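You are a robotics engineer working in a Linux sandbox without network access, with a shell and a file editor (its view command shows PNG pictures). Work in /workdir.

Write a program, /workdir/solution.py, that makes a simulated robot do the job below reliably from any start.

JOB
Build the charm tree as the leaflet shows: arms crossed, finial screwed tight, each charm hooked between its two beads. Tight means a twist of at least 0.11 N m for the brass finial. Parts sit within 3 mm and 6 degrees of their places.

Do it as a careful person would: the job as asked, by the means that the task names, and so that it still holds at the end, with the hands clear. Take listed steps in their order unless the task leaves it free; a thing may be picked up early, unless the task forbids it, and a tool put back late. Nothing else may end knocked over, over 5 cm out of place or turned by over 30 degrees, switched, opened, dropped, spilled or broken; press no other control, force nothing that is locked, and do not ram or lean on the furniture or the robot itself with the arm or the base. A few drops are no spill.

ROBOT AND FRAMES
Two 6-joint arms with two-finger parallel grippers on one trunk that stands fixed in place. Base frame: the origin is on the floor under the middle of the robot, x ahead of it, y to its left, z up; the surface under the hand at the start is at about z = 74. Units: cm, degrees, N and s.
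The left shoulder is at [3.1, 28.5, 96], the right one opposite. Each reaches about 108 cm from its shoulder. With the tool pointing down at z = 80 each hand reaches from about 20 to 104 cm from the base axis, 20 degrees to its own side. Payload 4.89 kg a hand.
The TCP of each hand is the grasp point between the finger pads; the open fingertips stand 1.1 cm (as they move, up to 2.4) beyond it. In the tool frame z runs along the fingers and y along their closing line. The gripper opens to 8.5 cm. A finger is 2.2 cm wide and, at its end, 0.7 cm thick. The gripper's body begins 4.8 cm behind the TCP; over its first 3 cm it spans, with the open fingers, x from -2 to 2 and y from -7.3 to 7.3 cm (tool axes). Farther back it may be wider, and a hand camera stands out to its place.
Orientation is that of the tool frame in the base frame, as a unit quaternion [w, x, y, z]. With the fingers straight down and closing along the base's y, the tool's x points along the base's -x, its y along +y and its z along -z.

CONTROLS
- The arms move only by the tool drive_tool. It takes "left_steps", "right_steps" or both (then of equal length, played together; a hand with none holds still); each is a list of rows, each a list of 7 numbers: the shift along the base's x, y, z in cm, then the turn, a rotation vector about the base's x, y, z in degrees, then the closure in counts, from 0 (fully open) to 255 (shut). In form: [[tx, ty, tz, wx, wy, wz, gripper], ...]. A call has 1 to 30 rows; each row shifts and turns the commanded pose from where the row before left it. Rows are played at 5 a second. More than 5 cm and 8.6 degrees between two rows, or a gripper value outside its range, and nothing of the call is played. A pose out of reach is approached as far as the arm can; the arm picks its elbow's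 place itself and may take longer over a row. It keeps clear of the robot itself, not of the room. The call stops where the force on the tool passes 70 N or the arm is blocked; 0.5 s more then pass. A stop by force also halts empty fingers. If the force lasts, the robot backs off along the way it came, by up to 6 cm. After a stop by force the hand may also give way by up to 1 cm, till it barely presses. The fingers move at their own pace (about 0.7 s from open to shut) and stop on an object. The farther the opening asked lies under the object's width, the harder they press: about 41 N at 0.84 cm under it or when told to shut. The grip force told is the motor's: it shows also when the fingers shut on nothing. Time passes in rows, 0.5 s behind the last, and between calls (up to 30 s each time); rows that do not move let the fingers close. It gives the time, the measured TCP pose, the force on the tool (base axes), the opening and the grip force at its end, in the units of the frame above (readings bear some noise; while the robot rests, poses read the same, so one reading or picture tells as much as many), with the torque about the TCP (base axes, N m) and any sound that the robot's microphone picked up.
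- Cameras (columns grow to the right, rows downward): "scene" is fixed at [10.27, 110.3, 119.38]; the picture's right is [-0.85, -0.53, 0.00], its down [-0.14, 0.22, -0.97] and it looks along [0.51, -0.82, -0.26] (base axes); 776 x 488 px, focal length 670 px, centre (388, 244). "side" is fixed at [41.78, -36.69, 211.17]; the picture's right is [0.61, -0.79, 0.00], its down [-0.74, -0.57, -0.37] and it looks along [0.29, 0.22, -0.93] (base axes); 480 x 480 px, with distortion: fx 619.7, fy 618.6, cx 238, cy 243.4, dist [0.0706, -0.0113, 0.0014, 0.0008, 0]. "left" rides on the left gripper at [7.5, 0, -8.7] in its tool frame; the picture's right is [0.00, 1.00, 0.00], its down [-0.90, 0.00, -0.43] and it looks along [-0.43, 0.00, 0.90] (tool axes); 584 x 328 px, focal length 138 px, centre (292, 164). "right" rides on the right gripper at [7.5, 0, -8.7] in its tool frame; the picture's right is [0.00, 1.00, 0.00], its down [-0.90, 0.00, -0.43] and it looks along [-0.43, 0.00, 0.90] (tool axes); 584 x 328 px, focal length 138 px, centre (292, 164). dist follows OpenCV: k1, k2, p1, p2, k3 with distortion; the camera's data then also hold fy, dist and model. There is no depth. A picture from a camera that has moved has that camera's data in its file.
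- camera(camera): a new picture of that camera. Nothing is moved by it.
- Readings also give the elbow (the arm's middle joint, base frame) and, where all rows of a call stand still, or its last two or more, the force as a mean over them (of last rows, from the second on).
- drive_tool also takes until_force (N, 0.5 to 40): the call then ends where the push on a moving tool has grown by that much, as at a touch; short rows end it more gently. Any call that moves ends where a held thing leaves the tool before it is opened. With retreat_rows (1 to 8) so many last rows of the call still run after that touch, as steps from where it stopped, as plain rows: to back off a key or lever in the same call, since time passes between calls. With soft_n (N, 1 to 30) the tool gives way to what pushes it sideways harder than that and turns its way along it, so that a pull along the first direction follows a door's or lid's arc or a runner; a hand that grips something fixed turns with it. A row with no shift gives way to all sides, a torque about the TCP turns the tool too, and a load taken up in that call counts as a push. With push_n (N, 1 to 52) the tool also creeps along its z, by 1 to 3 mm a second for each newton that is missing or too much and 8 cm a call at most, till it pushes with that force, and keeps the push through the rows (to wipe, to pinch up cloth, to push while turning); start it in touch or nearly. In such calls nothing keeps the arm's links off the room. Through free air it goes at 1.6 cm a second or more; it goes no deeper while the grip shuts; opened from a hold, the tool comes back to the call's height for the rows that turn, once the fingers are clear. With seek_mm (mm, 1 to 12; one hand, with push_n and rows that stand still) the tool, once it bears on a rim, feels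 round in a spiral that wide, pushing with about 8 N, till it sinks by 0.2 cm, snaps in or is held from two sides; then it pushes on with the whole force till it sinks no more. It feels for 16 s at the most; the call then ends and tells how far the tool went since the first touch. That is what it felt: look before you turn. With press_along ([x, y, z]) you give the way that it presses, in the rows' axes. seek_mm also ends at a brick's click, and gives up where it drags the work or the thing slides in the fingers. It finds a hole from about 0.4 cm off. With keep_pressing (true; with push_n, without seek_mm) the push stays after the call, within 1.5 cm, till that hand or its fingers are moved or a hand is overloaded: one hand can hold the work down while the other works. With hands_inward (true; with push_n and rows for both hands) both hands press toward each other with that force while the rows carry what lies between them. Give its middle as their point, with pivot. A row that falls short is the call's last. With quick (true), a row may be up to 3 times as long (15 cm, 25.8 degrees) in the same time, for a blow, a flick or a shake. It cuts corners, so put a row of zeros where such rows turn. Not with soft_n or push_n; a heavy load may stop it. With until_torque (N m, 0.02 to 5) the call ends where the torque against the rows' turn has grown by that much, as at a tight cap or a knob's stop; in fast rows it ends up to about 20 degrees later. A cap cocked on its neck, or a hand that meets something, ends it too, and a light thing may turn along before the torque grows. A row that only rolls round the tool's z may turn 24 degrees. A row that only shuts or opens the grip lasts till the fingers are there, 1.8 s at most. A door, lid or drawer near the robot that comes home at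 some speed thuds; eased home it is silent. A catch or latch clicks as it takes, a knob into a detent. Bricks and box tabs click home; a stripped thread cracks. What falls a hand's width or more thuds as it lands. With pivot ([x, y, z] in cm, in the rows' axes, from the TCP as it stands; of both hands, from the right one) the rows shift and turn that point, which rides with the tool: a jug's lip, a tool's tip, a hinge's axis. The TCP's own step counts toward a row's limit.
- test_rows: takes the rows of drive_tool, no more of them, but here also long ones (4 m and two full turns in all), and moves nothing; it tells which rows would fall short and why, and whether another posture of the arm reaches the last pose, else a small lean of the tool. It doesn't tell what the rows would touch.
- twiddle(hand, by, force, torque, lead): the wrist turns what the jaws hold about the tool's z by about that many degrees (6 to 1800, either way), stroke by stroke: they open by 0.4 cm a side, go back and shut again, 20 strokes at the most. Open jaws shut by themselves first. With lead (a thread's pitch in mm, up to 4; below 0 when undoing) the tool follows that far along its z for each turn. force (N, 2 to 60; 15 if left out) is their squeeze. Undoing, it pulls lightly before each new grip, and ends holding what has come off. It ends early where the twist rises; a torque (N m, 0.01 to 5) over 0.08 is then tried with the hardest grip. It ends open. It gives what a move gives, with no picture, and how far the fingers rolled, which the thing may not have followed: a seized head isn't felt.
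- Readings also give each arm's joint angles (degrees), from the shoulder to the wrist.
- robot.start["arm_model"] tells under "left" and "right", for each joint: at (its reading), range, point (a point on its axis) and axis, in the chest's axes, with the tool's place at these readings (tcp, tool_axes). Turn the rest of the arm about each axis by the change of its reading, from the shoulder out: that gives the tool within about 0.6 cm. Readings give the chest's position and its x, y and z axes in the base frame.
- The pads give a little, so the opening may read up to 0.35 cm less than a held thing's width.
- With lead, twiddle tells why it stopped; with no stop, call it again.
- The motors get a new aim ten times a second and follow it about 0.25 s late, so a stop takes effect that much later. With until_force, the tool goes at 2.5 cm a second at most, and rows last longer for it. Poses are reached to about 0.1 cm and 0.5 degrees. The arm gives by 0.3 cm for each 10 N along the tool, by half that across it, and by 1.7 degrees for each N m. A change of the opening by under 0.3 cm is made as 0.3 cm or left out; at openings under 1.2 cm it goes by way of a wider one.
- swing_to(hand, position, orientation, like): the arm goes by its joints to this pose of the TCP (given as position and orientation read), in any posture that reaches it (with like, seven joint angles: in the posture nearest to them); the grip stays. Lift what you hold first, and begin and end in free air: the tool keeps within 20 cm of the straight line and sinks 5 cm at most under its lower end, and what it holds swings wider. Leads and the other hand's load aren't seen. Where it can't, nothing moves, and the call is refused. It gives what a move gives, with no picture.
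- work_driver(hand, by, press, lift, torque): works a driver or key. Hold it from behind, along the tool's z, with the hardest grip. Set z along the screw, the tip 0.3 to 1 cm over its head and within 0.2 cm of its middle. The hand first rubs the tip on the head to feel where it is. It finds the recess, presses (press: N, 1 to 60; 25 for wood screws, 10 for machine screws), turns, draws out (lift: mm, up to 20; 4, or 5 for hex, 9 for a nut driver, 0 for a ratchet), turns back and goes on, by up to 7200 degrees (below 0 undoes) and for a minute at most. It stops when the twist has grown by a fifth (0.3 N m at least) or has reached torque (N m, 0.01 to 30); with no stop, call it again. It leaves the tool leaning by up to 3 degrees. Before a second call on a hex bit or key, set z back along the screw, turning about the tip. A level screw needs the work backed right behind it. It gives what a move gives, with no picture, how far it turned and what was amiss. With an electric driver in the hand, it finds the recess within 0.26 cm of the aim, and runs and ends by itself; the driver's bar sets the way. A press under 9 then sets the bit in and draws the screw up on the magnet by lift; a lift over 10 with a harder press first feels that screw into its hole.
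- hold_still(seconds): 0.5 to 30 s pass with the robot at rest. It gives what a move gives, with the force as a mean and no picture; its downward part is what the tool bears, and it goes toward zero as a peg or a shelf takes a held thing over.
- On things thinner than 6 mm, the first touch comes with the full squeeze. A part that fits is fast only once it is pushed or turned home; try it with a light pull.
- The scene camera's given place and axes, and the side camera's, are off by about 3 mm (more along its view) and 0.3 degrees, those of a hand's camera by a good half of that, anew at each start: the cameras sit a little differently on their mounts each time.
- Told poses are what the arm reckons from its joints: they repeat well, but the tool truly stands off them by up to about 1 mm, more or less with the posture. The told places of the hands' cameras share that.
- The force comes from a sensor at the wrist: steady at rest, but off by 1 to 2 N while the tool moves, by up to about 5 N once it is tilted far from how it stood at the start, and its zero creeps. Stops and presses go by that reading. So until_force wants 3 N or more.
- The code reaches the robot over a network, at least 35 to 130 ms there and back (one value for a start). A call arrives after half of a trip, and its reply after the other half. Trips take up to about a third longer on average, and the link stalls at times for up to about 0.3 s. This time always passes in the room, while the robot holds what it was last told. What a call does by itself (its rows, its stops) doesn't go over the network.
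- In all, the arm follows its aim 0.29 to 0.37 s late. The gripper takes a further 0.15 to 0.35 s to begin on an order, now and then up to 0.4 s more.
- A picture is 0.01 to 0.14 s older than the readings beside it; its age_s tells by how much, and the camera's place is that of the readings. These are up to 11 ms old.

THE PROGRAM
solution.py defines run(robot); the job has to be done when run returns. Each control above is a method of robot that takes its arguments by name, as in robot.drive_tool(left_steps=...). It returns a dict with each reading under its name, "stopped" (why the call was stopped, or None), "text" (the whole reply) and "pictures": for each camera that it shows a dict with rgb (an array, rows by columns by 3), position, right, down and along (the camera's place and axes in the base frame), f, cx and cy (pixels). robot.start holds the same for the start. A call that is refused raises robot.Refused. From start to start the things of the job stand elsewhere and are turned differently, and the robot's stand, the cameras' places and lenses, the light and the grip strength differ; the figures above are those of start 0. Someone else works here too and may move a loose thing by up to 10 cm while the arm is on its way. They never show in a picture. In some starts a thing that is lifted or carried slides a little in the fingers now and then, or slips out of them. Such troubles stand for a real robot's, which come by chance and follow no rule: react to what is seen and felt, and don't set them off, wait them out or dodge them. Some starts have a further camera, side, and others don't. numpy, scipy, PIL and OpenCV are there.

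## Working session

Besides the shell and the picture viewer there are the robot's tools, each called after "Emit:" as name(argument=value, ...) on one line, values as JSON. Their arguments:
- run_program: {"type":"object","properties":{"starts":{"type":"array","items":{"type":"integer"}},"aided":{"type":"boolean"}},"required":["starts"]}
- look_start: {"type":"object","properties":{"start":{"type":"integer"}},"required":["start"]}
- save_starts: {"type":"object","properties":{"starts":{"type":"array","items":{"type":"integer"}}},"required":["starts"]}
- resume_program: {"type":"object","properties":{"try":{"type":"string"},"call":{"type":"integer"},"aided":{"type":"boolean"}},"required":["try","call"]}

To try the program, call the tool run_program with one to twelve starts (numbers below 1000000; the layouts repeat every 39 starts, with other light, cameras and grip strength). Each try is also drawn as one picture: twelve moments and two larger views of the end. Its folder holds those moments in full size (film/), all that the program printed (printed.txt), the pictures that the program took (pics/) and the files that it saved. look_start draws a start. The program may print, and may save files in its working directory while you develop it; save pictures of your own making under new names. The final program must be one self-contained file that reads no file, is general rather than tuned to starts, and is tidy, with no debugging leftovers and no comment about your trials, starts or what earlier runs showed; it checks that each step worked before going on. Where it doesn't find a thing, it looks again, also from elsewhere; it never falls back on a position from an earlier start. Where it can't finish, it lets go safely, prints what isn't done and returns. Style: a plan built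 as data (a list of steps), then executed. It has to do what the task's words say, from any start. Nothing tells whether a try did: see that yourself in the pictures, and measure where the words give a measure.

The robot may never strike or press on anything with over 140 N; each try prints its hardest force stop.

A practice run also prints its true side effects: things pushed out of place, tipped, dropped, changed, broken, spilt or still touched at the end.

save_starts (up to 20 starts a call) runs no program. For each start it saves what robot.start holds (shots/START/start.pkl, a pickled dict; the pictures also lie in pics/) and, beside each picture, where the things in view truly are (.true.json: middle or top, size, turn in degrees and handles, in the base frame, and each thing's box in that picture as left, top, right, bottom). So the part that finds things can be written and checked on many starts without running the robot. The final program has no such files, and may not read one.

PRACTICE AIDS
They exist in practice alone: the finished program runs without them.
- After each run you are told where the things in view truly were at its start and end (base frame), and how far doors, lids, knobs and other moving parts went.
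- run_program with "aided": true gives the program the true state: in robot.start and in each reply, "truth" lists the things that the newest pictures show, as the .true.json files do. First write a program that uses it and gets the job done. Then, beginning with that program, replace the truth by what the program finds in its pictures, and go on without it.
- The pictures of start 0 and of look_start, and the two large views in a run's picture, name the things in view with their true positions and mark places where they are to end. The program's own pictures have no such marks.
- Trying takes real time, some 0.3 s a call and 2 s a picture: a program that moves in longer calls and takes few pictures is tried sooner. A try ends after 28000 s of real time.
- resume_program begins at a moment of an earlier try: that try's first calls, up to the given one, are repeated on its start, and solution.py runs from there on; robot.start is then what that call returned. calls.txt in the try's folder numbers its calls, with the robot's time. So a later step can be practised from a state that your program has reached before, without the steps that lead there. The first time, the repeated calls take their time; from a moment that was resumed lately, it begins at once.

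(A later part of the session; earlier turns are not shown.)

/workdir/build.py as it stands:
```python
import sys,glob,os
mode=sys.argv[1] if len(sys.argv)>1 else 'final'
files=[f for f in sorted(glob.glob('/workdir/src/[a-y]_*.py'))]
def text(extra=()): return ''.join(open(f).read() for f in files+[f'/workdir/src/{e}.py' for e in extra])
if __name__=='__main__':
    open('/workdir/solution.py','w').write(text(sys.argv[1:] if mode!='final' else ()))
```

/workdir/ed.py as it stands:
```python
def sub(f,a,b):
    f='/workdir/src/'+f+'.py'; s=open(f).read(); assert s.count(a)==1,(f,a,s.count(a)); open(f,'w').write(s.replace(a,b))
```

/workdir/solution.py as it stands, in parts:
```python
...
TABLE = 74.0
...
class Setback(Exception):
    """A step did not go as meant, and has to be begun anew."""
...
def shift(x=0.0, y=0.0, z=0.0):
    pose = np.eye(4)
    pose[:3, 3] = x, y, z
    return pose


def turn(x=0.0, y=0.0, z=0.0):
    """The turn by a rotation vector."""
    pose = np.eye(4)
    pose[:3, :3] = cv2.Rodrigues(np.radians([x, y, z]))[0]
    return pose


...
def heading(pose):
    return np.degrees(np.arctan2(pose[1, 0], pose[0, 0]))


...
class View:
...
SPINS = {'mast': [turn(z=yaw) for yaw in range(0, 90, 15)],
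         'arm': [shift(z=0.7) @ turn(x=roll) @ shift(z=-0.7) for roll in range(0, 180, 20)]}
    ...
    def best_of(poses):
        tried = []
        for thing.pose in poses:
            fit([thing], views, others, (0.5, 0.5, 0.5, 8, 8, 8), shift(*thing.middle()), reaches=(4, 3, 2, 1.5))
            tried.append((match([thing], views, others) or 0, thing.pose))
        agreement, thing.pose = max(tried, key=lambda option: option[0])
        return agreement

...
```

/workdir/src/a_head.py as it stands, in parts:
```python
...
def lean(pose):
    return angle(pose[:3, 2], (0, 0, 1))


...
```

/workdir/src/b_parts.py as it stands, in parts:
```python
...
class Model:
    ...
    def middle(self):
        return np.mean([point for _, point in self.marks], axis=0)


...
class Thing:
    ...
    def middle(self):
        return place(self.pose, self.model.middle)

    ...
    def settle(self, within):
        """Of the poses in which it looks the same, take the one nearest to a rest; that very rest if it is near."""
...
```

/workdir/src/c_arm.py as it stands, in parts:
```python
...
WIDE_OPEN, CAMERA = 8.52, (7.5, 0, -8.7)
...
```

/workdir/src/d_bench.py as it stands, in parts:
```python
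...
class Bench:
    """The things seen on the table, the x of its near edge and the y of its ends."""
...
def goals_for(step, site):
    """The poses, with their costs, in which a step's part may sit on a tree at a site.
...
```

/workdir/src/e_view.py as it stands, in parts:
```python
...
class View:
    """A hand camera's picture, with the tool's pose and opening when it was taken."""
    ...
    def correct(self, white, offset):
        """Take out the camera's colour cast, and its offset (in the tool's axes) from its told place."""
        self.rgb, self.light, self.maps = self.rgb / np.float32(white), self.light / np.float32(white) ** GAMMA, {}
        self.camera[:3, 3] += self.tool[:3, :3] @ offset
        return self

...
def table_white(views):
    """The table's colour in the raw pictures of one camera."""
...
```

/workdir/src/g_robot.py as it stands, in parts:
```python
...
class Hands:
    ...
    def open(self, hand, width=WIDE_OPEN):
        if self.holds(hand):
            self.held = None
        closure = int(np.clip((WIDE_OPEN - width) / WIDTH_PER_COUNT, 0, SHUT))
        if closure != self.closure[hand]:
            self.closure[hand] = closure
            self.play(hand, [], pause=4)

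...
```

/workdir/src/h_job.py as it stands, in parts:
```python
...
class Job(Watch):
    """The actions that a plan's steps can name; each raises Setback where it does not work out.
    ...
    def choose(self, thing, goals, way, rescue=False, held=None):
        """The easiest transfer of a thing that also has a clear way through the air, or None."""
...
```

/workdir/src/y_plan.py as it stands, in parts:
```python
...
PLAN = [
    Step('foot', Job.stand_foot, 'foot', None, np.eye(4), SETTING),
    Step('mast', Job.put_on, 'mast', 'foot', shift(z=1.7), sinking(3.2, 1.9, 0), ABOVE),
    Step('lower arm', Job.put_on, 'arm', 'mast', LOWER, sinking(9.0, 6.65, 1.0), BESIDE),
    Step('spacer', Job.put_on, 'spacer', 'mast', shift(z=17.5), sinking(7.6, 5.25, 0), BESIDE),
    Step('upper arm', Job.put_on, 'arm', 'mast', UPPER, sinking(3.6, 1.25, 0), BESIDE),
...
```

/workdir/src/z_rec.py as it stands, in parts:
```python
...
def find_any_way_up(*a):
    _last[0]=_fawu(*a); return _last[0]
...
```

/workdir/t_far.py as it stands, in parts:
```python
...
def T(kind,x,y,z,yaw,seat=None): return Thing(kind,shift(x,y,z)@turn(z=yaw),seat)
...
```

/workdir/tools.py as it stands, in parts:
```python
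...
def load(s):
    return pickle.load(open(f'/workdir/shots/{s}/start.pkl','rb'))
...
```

View /workdir/runs/038_start6053/film.png

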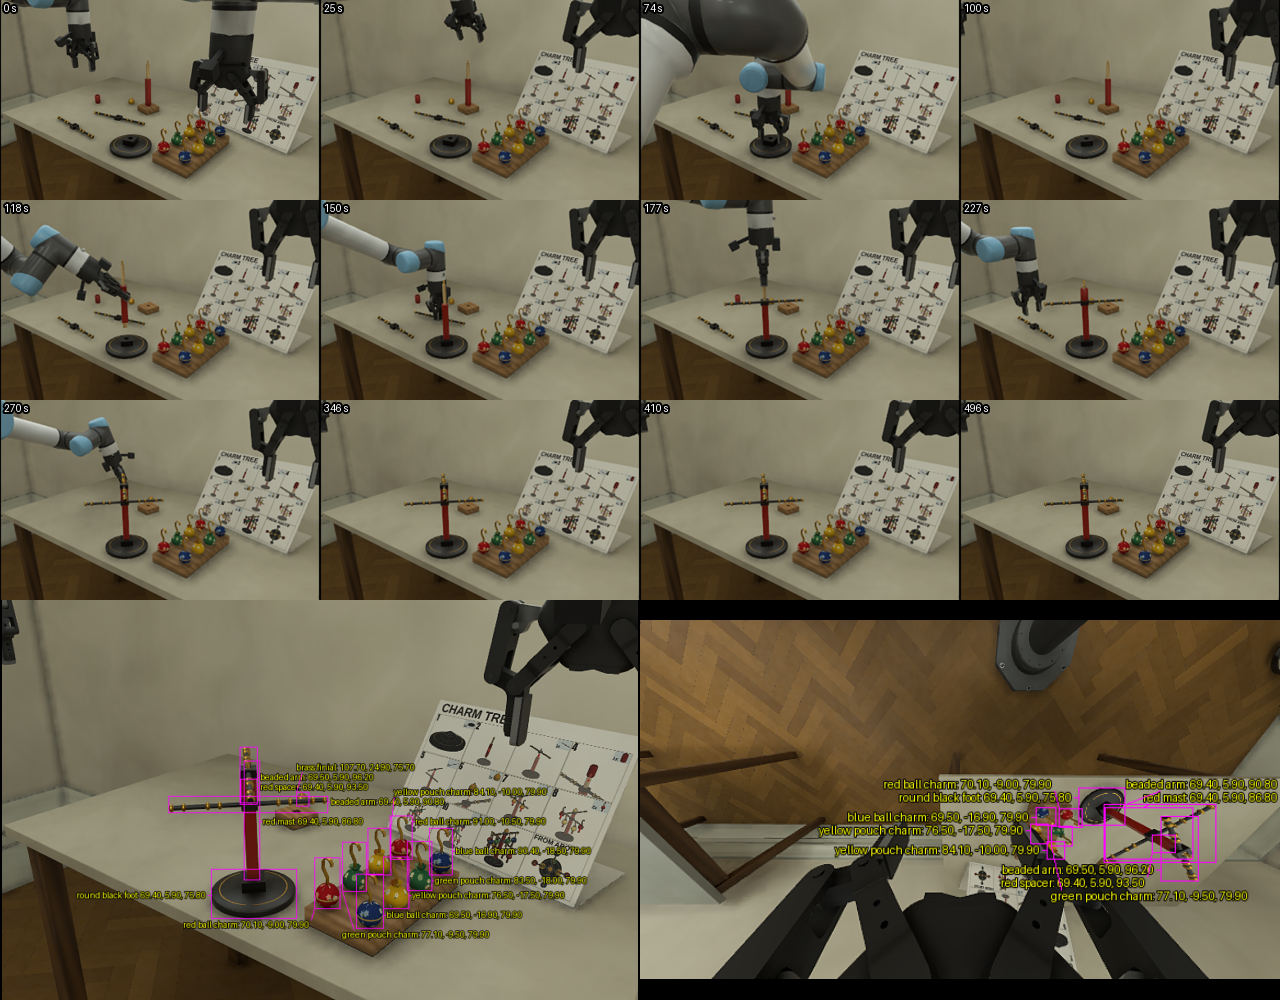

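```bash
cd /workdir && cat t_replay.py | head -50; sed -n 88,135p runs/038_start6053/calls.txt | tr '\n' ';' | cut -c1-1400; echo; ls runs/038_start6053/pics | grep png | sed -n 38,62p | tr '\n' ' '; cat runs/038_start6053/pics/$(ls runs/038_start6053/pics | grep json | sed -n 50p); cat > t_far2.py <<'EOF'
exec(open('t_far.py').read().split('for name,th')[0])
class R: start={}
j=Job(R(),PLAN); j.bench=Bench(things+[fin],59.0); j.site=site
step=PLAN[5]; goals=goals_for(step,site); t=time.time()
tr=j.choose(fin,goals,step.way); print(tr and (tr.cost,tr.hand),time.time()-t)
EOF
timeout 60 python3 t_far2.py; sed -n 1,60p src/e_view.py | grep -n "class View" -A22
```

```text
from t_state import *
from t_find import load_views
import glob,sys
MID={'foot':1.8,'mast':11.15,'arm':.7,'spacer':2,'finial':1.7,'mast block':1.3,'charm block':1.5}
def terr(thing,truth,pose=None):
    ts=[t for t in truth if KINDS.get(t['name'])==thing.kind]
    if not ts: return np.full(3,np.nan)
    mid=place(thing.pose if pose is None else pose,(0,0,MID.get(thing.kind,-4.52)))
    t=min(ts,key=lambda t:norm(mid-t['centre'])); return mid-t['centre']
def replay(folder,out,verbose=False):
    lenses=load_views(folder)[1]; last=None; hover=np.zeros(3)
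    for f in sorted(glob.glob(folder+'/v[0-9]*.pkl'))[6:]:
        j,v,r=job_at(f); v=View(r['picture'],r['tool'],r['width']).correct(*lenses[r['hand']]); j.lenses=lenses
        R=r['tool'][:3,:3]; flat=lambda e:np.r_[(e*(1,1,0))@R[:,1], np.cross(R[:,1],(0,0,1))@e, e[2]]
        tag=r['tag'].split('-')[0]
        if tag=='take' and not j.held:
            p=place(r['tool'],(0,0,7.5)); t=min([t for t in j.bench.things if t.seat is None and 'block' not in t.kind],key=lambda t:(norm(t.balls()[:,:3]-p,axis=1)).min())
            if norm(terr(t,r['truth']))>1: continue
            try: j.locate_loose(t,v) if hasattr(j,'locate_loose') else j.locate([t],v,(0.4,0.4,0,0,0,2 if t.kind=='arm' else 0))
            except Setback as e: print(f,e)
            out.setdefault('hover '+t.kind.split()[-1],[]).append((flat(terr(t,r['truth'])),f))
        elif tag=='take':
            t=j.held.thing; e0=terr(t,r['truth']); true=shift(*-e0)@t.pose
            last=j.seen_in_hand(v,inv(r['tool'])@true); ref=inv(r['tool'])@true
            out.setdefault('grip '+t.kind.split()[-1],[]).append((step_between(shift(z=-1.4)@ref,shift(z=-1.4)@last)[[0,2,4]],f))
        elif tag in('build_in','set_down') and j.held and last is not None:
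            t=j.held.thing; now=j.seen_in_hand(v,last)
            P=now@inv(last)@ref
            out.setdefault('slide '+t.kind.split()[-1],[]).append((np.r_[(terr(t,r['truth'],r['tool']@P)@R)[[0,2]],step_between(last,now)[4]],f))
            if tag=='build_in':
                step=next(s for s in PLAN if s.name not in j.results and s.kind)
                part=j.results[step.on]; focus=(j.frame(step.on)@step.seat@step.way[1])[:3,3]
                try: j.locate_tree(step.on,v,focus)
                except Setback as e: print(f,e)
                e=terr(part,r['truth'])
                if part.kind=='mast':
                    e=e+(place(part.pose,(0,0,22))-place(part.pose,(0,0,11.15)))*(1,1,0)
                out.setdefault('tree '+part.kind,[]).append((flat(e),f))
if __name__=='__main__':
    np.set_printoptions(precision=2,suppress=True,linewidth=200)
    out={}
    for folder in sys.argv[1:]: replay(folder,out)
    for k in sorted(out):
        a=np.array([x for x,f in out[k]]); ok=np.isfinite(a).all(1); a=a[ok]; fs=[f for (x,f),o in zip(out[k],ok) if o]
        w=np.argmax(abs(a[:,:2]).max(1))
        print('%-13s n%3d'%(k,len(a)),'mean',a.mean(0),'sd',a.std(0),'worst',a[w],fs[w][5:])
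88 199.8 s camera;89 202.3 s drive_tool;90 203.4 s drive_tool;91 204.8 s drive_tool;92 211.7 s drive_tool;93 214.7 s drive_tool;94 216.8 s drive_tool;95 220.2 s drive_tool;96 220.3 s camera;97 222.7 s drive_tool;98 227.3 s drive_tool;99 227.5 s camera;100 228.8 s drive_tool;101 232.3 s drive_tool;102 232.4 s camera;103 234.9 s drive_tool;104 235.1 s camera;105 237.4 s drive_tool;106 237.5 s camera;107 242.2 s drive_tool;108 242.4 s camera;109 244.8 s drive_tool;110 245.9 s drive_tool;111 247.3 s drive_tool;112 253.9 s drive_tool;113 255.9 s drive_tool;114 259.3 s drive_tool;115 259.5 s camera;116 262.2 s drive_tool;117 267.0 s drive_tool;118 267.2 s camera;119 269.7 s drive_tool;120 275.0 s drive_tool;121 277.9 s drive_tool;122 280.0 s drive_tool;123 280.1 s camera;124 282.7 s drive_tool;125 282.8 s camera;126 287.4 s drive_tool;127 290.0 s drive_tool;128 292.2 s drive_tool;129 292.4 s camera;130 294.9 s drive_tool;131 295.1 s camera;132 297.8 s drive_tool;133 297.9 s camera;134 300.4 s drive_tool;135 300.6 s camera;

129_left.png 131_left.png 134_left.png 142_left.png 145_left.png 151_right.png 153_right.png 158_left.png 160_left.png 162_left.png 164_left.png 167_left.png 169_left.png 173_left.png 177_right.png 179_right.png 183_left.png 185_left.png 187_left.png 189_left.png 194_right.png 196_right.png 199_left.png 201_left.png 203_left.png {"position": [101.2, 30.93, 91.61], "right": [-0.589, -0.8082, 0.0009], "down": [-0.8081, 0.589, 0.0091], "along": [-0.0079, 0.0046, -0.9999], "f": 138.5, "cx": 292.0, "cy": 164.0, "age_s": 0.033}(np.float64(3.346247682449135), 'left') 0.254258394241333
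44:class View:
45-    """A hand camera's picture, with the tool's pose and opening when it was taken."""
46-
47-    def __init__(self, picture, tool, width):
48-        self.picture, self.tool, self.width = picture, tool, width
49-        self.camera, self.size = camera_pose(picture), picture['rgb'].shape[:2]
50-        self.light = cv2.GaussianBlur(picture['rgb'].astype(np.float32) ** GAMMA, (3, 3), 0.5)
51-        self.rgb, self.maps = self.light ** (1 / GAMMA), {}
52-
53-    def correct(self, white, offset):
54-        """Take out the camera's colour cast, and its offset (in the tool's axes) from its told place."""
55-        self.rgb, self.light, self.maps = self.rgb / np.float32(white), self.light / np.float32(white) ** GAMMA, {}
56-        self.camera[:3, 3] += self.tool[:3, :3] @ offset
57-        return self
58-
59-    def likeness(self, colour):
60-        """For each pixel, from 0 to 1, how much it looks like a colour."""
```

```bash
cd /workdir && python3 - <<'EOF'
import json,glob,os
for f in sorted(glob.glob('runs/038_start6053/pics/*.json'))[34:56]:
    d=json.load(open(f)); print(os.path.basename(f),d['position'],d['along'])
EOF
sed -n 136,160p runs/038_start6053/calls.txt | tr '\n' ';'; cat src/f_find.py | sed -n 95,228p
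```

```text
120_left.json [62.07, 7.84, 109.53] [0.423, -0.1155, -0.8988]
124_left.json [67.33, 24.94, 91.34] [0.054, 0.424, -0.904]
127_left.json [67.27, 24.74, 85.25] [0.0516, 0.4318, -0.9005]
129_left.json [67.27, 24.74, 85.26] [0.0516, 0.4318, -0.9005]
131_left.json [67.25, 24.77, 88.43] [0.0516, 0.4322, -0.9003]
134_left.json [61.6, 3.21, 110.4] [0.3062, 0.302, -0.9028]
142_left.json [64.01, 0.62, 112.77] [0.3128, 0.3007, -0.9009]
145_left.json [102.04, 30.51, 93.31] [-0.0831, 0.0475, -0.9954]
151_right.json [63.5, -23.98, 118.65] [0.4291, 0.0002, -0.9032]
153_right.json [81.49, -15.91, 114.35] [0.6535, -0.0038, -0.7569]
158_left.json [63.53, 31.94, 118.79] [0.4292, 0.0001, -0.9033]
160_left.json [82.93, 33.93, 113.62] [0.7147, -0.0053, -0.6995]
162_left.json [80.97, 11.87, 113.66] [0.7147, 0.0028, -0.6994]
164_left.json [64.49, 5.84, 118.74] [0.4341, 0.0014, -0.9008]
167_left.json [87.79, 31.35, 85.42] [0.768, -0.0067, -0.6405]
169_left.json [101.2, 30.93, 91.61] [-0.0079, 0.0046, -0.9999]
173_left.json [96.72, 43.58, 85.36] [0.2388, -0.7372, -0.6322]
177_right.json [63.42, -23.96, 118.64] [0.4329, -0.0027, -0.9014]
179_right.json [81.5, -16.01, 114.4] [0.649, -0.0007, -0.7608]
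183_left.json [63.48, 31.9, 118.72] [0.4318, -0.0022, -0.902]
185_left.json [83.03, 34.0, 113.63] [0.7161, -0.0034, -0.698]
187_left.json [80.94, 11.89, 113.64] [0.7127, 0.0005, -0.7015]
136 309.8 s drive_tool;137 310.0 s camera;138 316.3 s drive_tool;139 316.4 s camera;140 323.4 s drive_tool;141 327.4 s drive_tool;142 327.5 s camera;143 330.8 s drive_tool;144 335.7 s drive_tool;145 338.6 s drive_tool;146 338.7 s camera;147 341.2 s drive_tool;148 341.4 s camera;149 345.9 s drive_tool;150 348.3 s drive_tool;151 348.5 s camera;152 351.0 s drive_tool;153 351.1 s camera;154 353.8 s drive_tool;155 354.0 s camera;156 356.5 s drive_tool;157 356.6 s camera;158 363.3 s drive_tool;159 367.2 s drive_tool;160 370.1 s drive_tool;    """
    def stand(frame):
        for thing in tree:
            thing.pose = frame @ thing.seat
        return match(tree, views, []) or 0

    foot, frame = find('foot', views, bench), tree[0].pose @ inv(tree[0].seat)
    if foot and len(tree) > 1 and gap(foot.pose, frame) > 0.8:
        frame = shift(*foot.pose[:3, 3]) @ turn(z=heading(frame))
        stand(frame @ turn(z=max(range(-45, 46, 3), key=lambda yaw: stand(frame @ turn(z=yaw)) - abs(yaw) / 1000)))
    fit(tree, views, tree, AS_A_TREE)
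    charms = [thing for thing in tree if thing.kind.endswith('charm')]
    stack = sorted(set(tree) - set(charms), key=lambda thing: thing.seat[2, 3])
    while stack and not agrees(stack[-1], views, tree):
        stack.pop()
    return stack + [thing for thing in charms if agrees(thing, views, tree)]


def skin(model):
    """For each colour of a model, points just under its surface."""
    points = {}
    for solid in model.solids:
        inward = solid.points.mean(0) - solid.points
        inward *= np.minimum(0.25 / norm(inward, axis=1, keepdims=True), 1)
        points.setdefault(solid.colour, []).extend(solid.points + inward)
    return {colour: np.random.default_rng(0).permutation(found)[:24] for colour, found in points.items()}


def likely_poses(thing, views, things, count=6):
    """Poses, any way up and near its present place, in which a thing's colours lie on those in the views.

    A crowd of random poses climbs toward agreement by ever smaller steps, and is thinned on the way.
    """
    marks, middle = skin(thing.model), thing.model.middle
    clear = {colour: [unexplained(view, things, colour) for view in views] for colour in marks}

    def scores(places, turns):
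        total = 0
        for colour, points in marks.items():
            points = places[:, None] + (points - middle) @ turns.as_matrix().transpose(0, 2, 1)
            total += np.sqrt(0.05 + (evidence(views, clear[colour], colour, points) * (points[..., 2] > TABLE)).mean(1))
        return total

    random, crowd = np.random.default_rng(0), 3000
    places = thing.middle() + random.normal(0, 1.0, (crowd, 3))
    turns, best = Rotation.random(crowd, random), np.zeros(crowd)
    turning = 1.2 / max(norm(points - middle, axis=1).max() for points in marks.values())
    for size in np.geomspace(1.0, 0.08, 90):
        tried = places + random.normal(0, 0.5 * size, places.shape)
        turned = turns * Rotation.from_rotvec(random.normal(0, size, places.shape) * (turning, turning, 0.8))
        score = scores(tried, turned)
        better = score > best
        places[better], turns[better], best[better] = tried[better], turned[better], score[better]
        order = np.argsort(-best)[:max(len(best) * 19 // 20, 200)]
        places, turns, best = places[order], turns[order], best[order]
    poses = []
    for where, rotation in zip(places, turns.as_matrix()):
        pose = shift(*where)
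        pose[:3, :3] = rotation
        if len(poses) < count and all(thing.unlikeness(pose @ shift(*-middle), known) > 0.5 for known in poses):
            poses.append(pose @ shift(*-middle))
    return poses


def find_any_way_up(thing, views, things):
    """Give a thing the pose that agrees best with close views of it; gives how well that is.

    A long part's turn about its own axis shows little, so several such turns are tried at the end.
    """
    def best_of(poses):
        tried = []
        for thing.pose in poses:
            fit([thing], views, others, (0.5, 0.5, 0.5, 8, 8, 8), shift(*thing.middle()), reaches=(4, 3, 2, 1.5))
            tried.append((match([thing], views, others) or 0, thing.pose))
        agreement, thing.pose = max(tried, key=lambda option: option[0])
        return agreement

    others = [each for each in things if each is not thing]
    best_of([thing.pose] + likely_poses(thing, views, others))
    return best_of([thing.pose @ spin for spin in SPINS.get(thing.kind, [np.eye(4)])])


def square_up(foot, views):
    """Turn the foot's pose so that its socket's rim and hole lie where the shading changes."""
    def contrast(pose):
        total = 0
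        for view, yaw, (half, across) in product(views, range(0, 360, 90), ((2.0, 0.35), (0.73, 0.3))):
            pairs = [[(half + side * across, y, 3.6) for y in np.linspace(-0.8, 0.8, 9) * half] for side in (-1, 1)]
            inner, outer = sample(view.rgb, view.project(place(pose @ turn(z=yaw), pairs))[0])[..., 1]
            total += np.sqrt(abs(inner - outer) + 0.01).sum()
        return total

    foot.pose = max((foot.pose @ turn(z=yaw) for yaw in range(-44, 46, 2)), key=contrast)


def hook_showing(charms, views, things):
    """How well the hooks of some charms lie on what looks like gold."""
    total = 0
    for view in views:
        shapes, shown = view.draw(view.near(charms, things))
        hooks = np.array([shape.thing in charms and shape.colour == 'gold' for shape in shapes] + [False])
        total += (view.likeness('gold')[hooks[shown]] - 0.3).sum()
    return total


def face_hooks(charms, yaws, views, things):
    """Give standing charms the one heading, of those offered, in which their hooks show best."""
    def face(yaw):
        for charm in charms:
            charm.pose = shift(*charm.pose[:3, 3]) @ turn(z=yaw)
        return hook_showing(charms, views, things)

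    face(max(yaws, key=face))


def take_stock(views, bench):
    """Find, in views of the whole table, every thing that the bench does not know yet."""
    new = []
    for kind in bench.missing():
        thing = find(kind, views, bench)
        if thing:
            bench.things.append(thing)
            new.append(thing)
    for mast, block in product(bench.loose('mast'), bench.all('mast block')):
        if gap(mast.pose, block.pose) < 2:
            mast.pose = shift(*mast.pose[:3, 3]) @ turn(z=heading(block.pose))
    charms = [thing for thing in new if thing.kind.endswith('charm')]
    if charms:
        yaws = [heading(block.pose) + yaw for block in bench.all('charm block') for yaw in range(0, 360, 90)]
        face_hooks(charms, yaws or range(0, 360, 15), views, bench.things)
    for thing in new:
        fit([thing], views, bench.things, (0.5, 0.5, 0, 0, 0, 0.5), reaches=(2, 1.5))
        if thing.kind == 'foot':
            square_up(thing, views)
```

```bash
cd /workdir && cat > t_far3.py <<'EOF'
exec(open('t_far.py').read().split('for name,th')[0])
import json
from PIL import Image
def V(n):
    d={k:np.array(v) for k,v in json.load(open(f'runs/038_start6053/pics/{n}.json')).items()}
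    d['rgb']=np.array(Image.open(f'runs/038_start6053/pics/{n}.png').convert('RGB'))
    C=np.eye(4); C[:3,:3]=np.c_[d['right'],d['down'],d['along']]; C[:3,3]=d['position']
    M=np.eye(4); M[:3,:3]=np.c_[(0,1,0),(-.9017,0,-.4324),(-.4324,0,.9017)]; M[:3,3]=CAMERA
    return View(d,C@inv(M),8.5)
w=table_white([V(n) for n in('158_left','160_left','162_left','164_left')])
views=[V(n).correct(w,np.zeros(3)) for n in('167_left','169_left','173_left')]
class R: start={}
for start in((100.7,31.3),(100.8,31.2),(100.6,31.3),(107.7,24.9)):
    f=T('finial',*start,74,0); m=find_any_way_up(f,views,things); f.settle(0.35)
    j=Job(R(),PLAN); j.bench=Bench(things+[f],59.0); j.site=site; step=PLAN[5]
    print(start,'match %.2f'%m,f.middle().round(2),'lean %.0f'%lean(f.pose),bool(j.choose(f,goals_for(step,site),step.way)),flush=True)
EOF
timeout 100 python3 t_far3.py
```

```text
(100.7, 31.3) match 0.76 [107.83  24.84  75.02] lean 124 False
(100.8, 31.2) match 0.75 [107.83  24.86  75.02] lean 135 False
(100.6, 31.3) match 0.74 [107.81  24.87  75.04] lean 135 False
(107.7, 24.9) match 0.80 [107.77  24.9   75.08] lean 7 True
```

```bash
cd /workdir && ls runs/038_start6071/film | tr '\n' ' '; python3 - <<'EOF'
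from PIL import Image
import glob
fs=sorted(glob.glob('/workdir/runs/038_start6053/pics/1[67][379]_left.png'))
ims=[Image.open(f).convert('RGB') for f in fs[:3]]
W=Image.new('RGB',(584*2,328*2)); [W.paste(im,((k%2)*584,(k//2)*328)) for k,im in enumerate(ims)]; W.save('/workdir/v/s6053.png'); print(fs)
EOF
```

```text
00_0s.png 01_59s.png 02_89s.png 03_115s.png 04_153s.png 05_199s.png 06_258s.png 07_376s.png 08_538s.png 09_665s.png 10_824s.png 11_968s.png ['/workdir/runs/038_start6053/pics/167_left.png', '/workdir/runs/038_start6053/pics/169_left.png', '/workdir/runs/038_start6053/pics/173_left.png']
```

View /workdir/v/s6053.png

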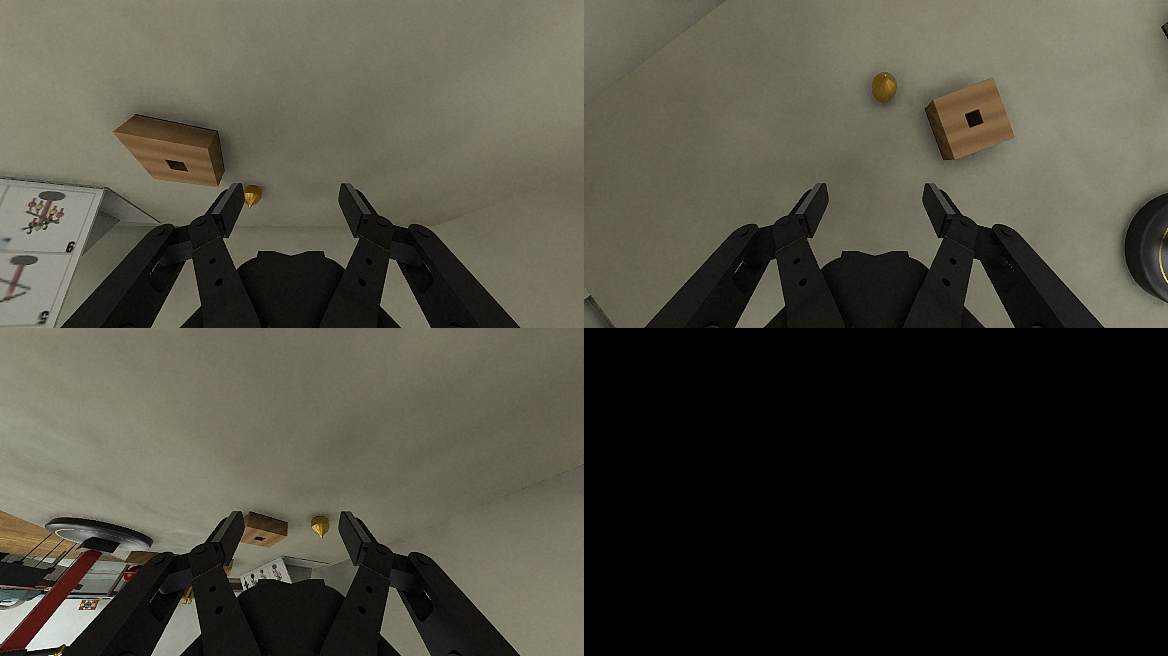

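```bash
cd /workdir && cat > e39.py <<'EOF'
from ed import sub
sub('f_find', '''    A long part's turn about its own axis shows little, so several such turns are tried at the end.
''', '''    A long part's turn about its own axis shows little, and so does a round one's lean. Several such turns,
    and the part's usual rest, are therefore tried at the end.
''')
sub('f_find', '''    return best_of([thing.pose @ spin for spin in SPINS.get(thing.kind, [np.eye(4)])])
''', '''    usual = shift(*thing.middle()[:2], TABLE) @ turn(z=heading(thing.pose)) @ thing.model.rests[0].pose
    return best_of([thing.pose @ spin for spin in SPINS.get(thing.kind, [np.eye(4)])] + [usual])
''')
sub('h_job', '''                break
        raise Setback(f'no {kind} is seen''', '''                break
        self.handled = next(iter(things), None)
        raise Setback(f'no {kind} is seen''')
EOF
PYTHONPATH=. python3 e39.py && python3 build.py && diff keep/final_037.py solution.py; (timeout 60 python3 t_far3.py &) ; cat t_close.py | head -30; cat t_any.py | head -30; nproc; sleep 12
```

```text
1266c1266,1267
<     A long part's turn about its own axis shows little, so several such turns are tried at the end.
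---
>     A long part's turn about its own axis shows little, and so does a round one's lean. Several such turns,
>     and the part's usual rest, are therefore tried at the end.
1278c1279,1280
<     return best_of([thing.pose @ spin for spin in SPINS.get(thing.kind, [np.eye(4)])])
---
>     usual = shift(*thing.middle()[:2], TABLE) @ turn(z=heading(thing.pose)) @ thing.model.rests[0].pose
>     return best_of([thing.pose @ spin for spin in SPINS.get(thing.kind, [np.eye(4)])] + [usual])
1752a1755
>         self.handled = next(iter(things), None)
from t_state import *
import glob,re
def close_sets():
    out=[]
    for d in sorted(glob.glob('runs/014_start*')):
        L=open(d+'/log.txt').read().split('\n'); cur={}
        for a,b in zip(L,L[1:]):
            if 'CLOSE' in a:
                m=re.search(r'CLOSE (.*) (\[.*\])',a); cur.setdefault((m[1],m[2]),[]).append(d+'/'+b.split()[3]+'.pkl')
        out+=[(KINDS[n],np.array(eval(c)),fs) for (n,c),fs in cur.items()]
    return out
if __name__=='__main__':
    ims=[]
    for kind,c,fs in close_sets():
        if 'charm' not in kind and 'finial' not in kind: continue
        for f in fs[:2]:
            j,v,r=job_at(f); p=v.project(c)[0].astype(int); p=np.clip(p,60,(523,267))
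            ims.append(overlay(v,[],2,(p[0]-60,p[1]-60,p[0]+60,p[1]+60),gamma=.7))
    while len(ims)%6: ims.append(ims[0]*0)
    cv2.imwrite('v/a.png',np.vstack([np.hstack(ims[i:i+6]) for i in range(0,len(ims),6)])[...,::-1])
from t_close import *
from t_replay import MID
import time,sys
np.set_printoptions(precision=2,suppress=True,linewidth=200)
def world(d,c):
    """other things as known: upright ones from truth, blocks from the record"""
    tr=pickle.load(open(d+'/truth.pkl','rb')); out=[]
    for t in tr:
        if t['name'] in KINDS and 'block' not in t['name'] and t.get('tilt',0) in(0,1,2,180) and norm(np.subtract(t['centre'],c))>.2: out.append(true_thing(t))
    return out,next(t for t in tr if norm(np.subtract(t['centre'],c))<.2)
ims=[]; rng=np.random.default_rng(1)
for kind,c,fs in close_sets():
    if len(sys.argv)>1 and not re.search(sys.argv[1],kind): continue
    js=[job_at(f) for f in fs]; views=[x[1] for x in js]
    things,t=world(fs[0].rsplit('/',1)[0],c); things+=[x for x in js[0][0].bench.things if 'block' in x.kind]
    th=Thing(kind,shift(*(c+rng.normal(0,.7,3)-MODELS[kind].middle)))
    t0=time.time(); m=find_any_way_up(th,views,things)
    print(fs[0][8:-4],kind,'match %.2f'%m,'err',place(th.pose,(0,0,MID.get(kind,-4.52)))-c,'lean %.0f/%d'%(lean(th.pose),t['tilt']),'yaw %.0f/%d'%(heading(th.pose),t['yaw']),'%.1fs'%(time.time()-t0))
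    v=views[0]; p=np.clip(v.project(c)[0].astype(int),60,(523,267)); ims.append(overlay(v,[th],2,(p[0]-60,p[1]-60,p[0]+60,p[1]+60),gamma=.7))
while len(ims)%6: ims.append(ims[0]*0)
cv2.imwrite('v/a.png',np.vstack([np.hstack(ims[i:i+6]) for i in range(0,len(ims),6)])[...,::-1])
2
(100.7, 31.3) match 0.79 [107.84  24.89  75.1 ] lean 0 True
(100.8, 31.2) match 0.79 [107.84  24.87  75.1 ] lean 0 True
(100.6, 31.3) match 0.81 [107.86  24.87  75.1 ] lean 0 True
(107.7, 24.9) match 0.80 [107.85  24.87  75.1 ] lean 0 True
```

```bash
cd /workdir && export OMP_NUM_THREADS=1 OPENBLAS_NUM_THREADS=1; (timeout 130 python3 -u t_any.py 'finial|spacer|mast|arm$|foot' > /tmp/a1.txt 2>&1 &); timeout 130 python3 -u t_any.py 'charm' > /tmp/a2.txt 2>&1; sleep 2; cat /tmp/a1.txt /tmp/a2.txt | cut -c1-130
```

```text
_start12/v067 mast match 0.58 err [0.01 0.01 0.06] lean 90/90 yaw -16/71 2.4s
_start12/v070 arm match 0.58 err [ 0.02 -0.01  0.03] lean 177/180 yaw 98/-82 2.3s
_start12/v073 yellow charm match 0.55 err [ 0.03  0.   -0.09] lean 108/108 yaw 26/24 1.7s
_start12/v076 blue charm match 0.51 err [-0.04 -0.02  0.09] lean 60/61 yaw -84/-90 2.1s
_start12/v079 finial match 0.76 err [ 0.   -0.02  0.03] lean 129/128 yaw -58/-69 0.8s
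_start13/v073 arm match 0.58 err [-0.04  0.01  0.15] lean 180/180 yaw 103/-77 2.5s
_start13/v076 spacer match 0.82 err [-0.07 -0.03  0.15] lean 90/90 yaw -68/110 0.6s
_start13/v079 yellow charm match 0.60 err [-0.14  0.07 -0.01] lean 103/104 yaw -134/-134 2.0s
_start13/v082 blue charm match 0.50 err [-0.06 -0.02  0.09] lean 99/99 yaw -148/-148 1.7s
_start2/v064 mast match 0.70 err [ 0.05 -0.08 -0.01] lean 97/97 yaw -1/-136 2.9s
_start12/v073 yellow charm match 0.55 err [ 0.03  0.01 -0.09] lean 108/108 yaw 26/24 1.9s
_start12/v076 blue charm match 0.51 err [-0.04 -0.02  0.09] lean 60/61 yaw -84/-90 2.1s
_start13/v079 yellow charm match 0.61 err [-0.14  0.07 -0.02] lean 104/104 yaw -134/-134 1.6s
_start13/v082 blue charm match 0.50 err [-0.07 -0.02  0.09] lean 99/99 yaw -147/-148 1.7s
_start2/v070 blue charm match 0.50 err [ 0.1  -0.02  0.03] lean 83/82 yaw 125/125 1.6s
_start6/v073 yellow charm match 0.55 err [0.08 0.04 0.1 ] lean 70/70 yaw -44/-40 1.8s
_start6/v076 red charm match 0.56 err [0.05 0.05 0.1 ] lean 75/76 yaw -102/-104 1.6s
_start6/v079 green charm match 0.47 err [ 0.12  0.03 -0.04] lean 68/68 yaw -63/-59 1.8s
_start6/v082 blue charm match 0.44 err [ 0.05  0.08 -0.05] lean 89/90 yaw -129/-130 1.8s
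_start7/v073 green charm match 0.60 err [ 0.06 -0.05 -0.02] lean 64/64 yaw -111/-112 2.2s
```

```bash
cd /workdir && tail -n +11 /tmp/a1.txt | cut -c1-120; pkill -f t_any.py; cp solution.py keep/final_039.py && rm -rf keep/src_039 && cp -r src keep/src_039 && awk 'length>120' solution.py | wc -l
```

```text
_start2/v067 arm match 0.60 err [ 0.02 -0.06  0.03] lean 180/180 yaw 104/-76 2.4s
_start2/v070 blue charm match 0.50 err [ 0.1  -0.02  0.03] lean 83/82 yaw 125/125 1.5s
_start2/v073 finial match 0.80 err [ 0.07 -0.09 -0.  ] lean 126/128 yaw 82/150 1.0s
_start6/v067 mast match 0.62 err [ 0.18 -0.01  0.04] lean 90/90 yaw -136/-103 2.3s
_start6/v070 spacer match 0.81 err [0.13 0.04 0.07] lean 91/90 yaw -61/-59 0.9s
_start6/v073 yellow charm match 0.55 err [0.08 0.04 0.1 ] lean 70/70 yaw -44/-40 1.9s
_start6/v076 red charm match 0.57 err [0.05 0.04 0.11] lean 75/76 yaw -102/-104 1.6s
_start6/v079 green charm match 0.47 err [ 0.12  0.03 -0.04] lean 68/68 yaw -63/-59 2.0s
0
```

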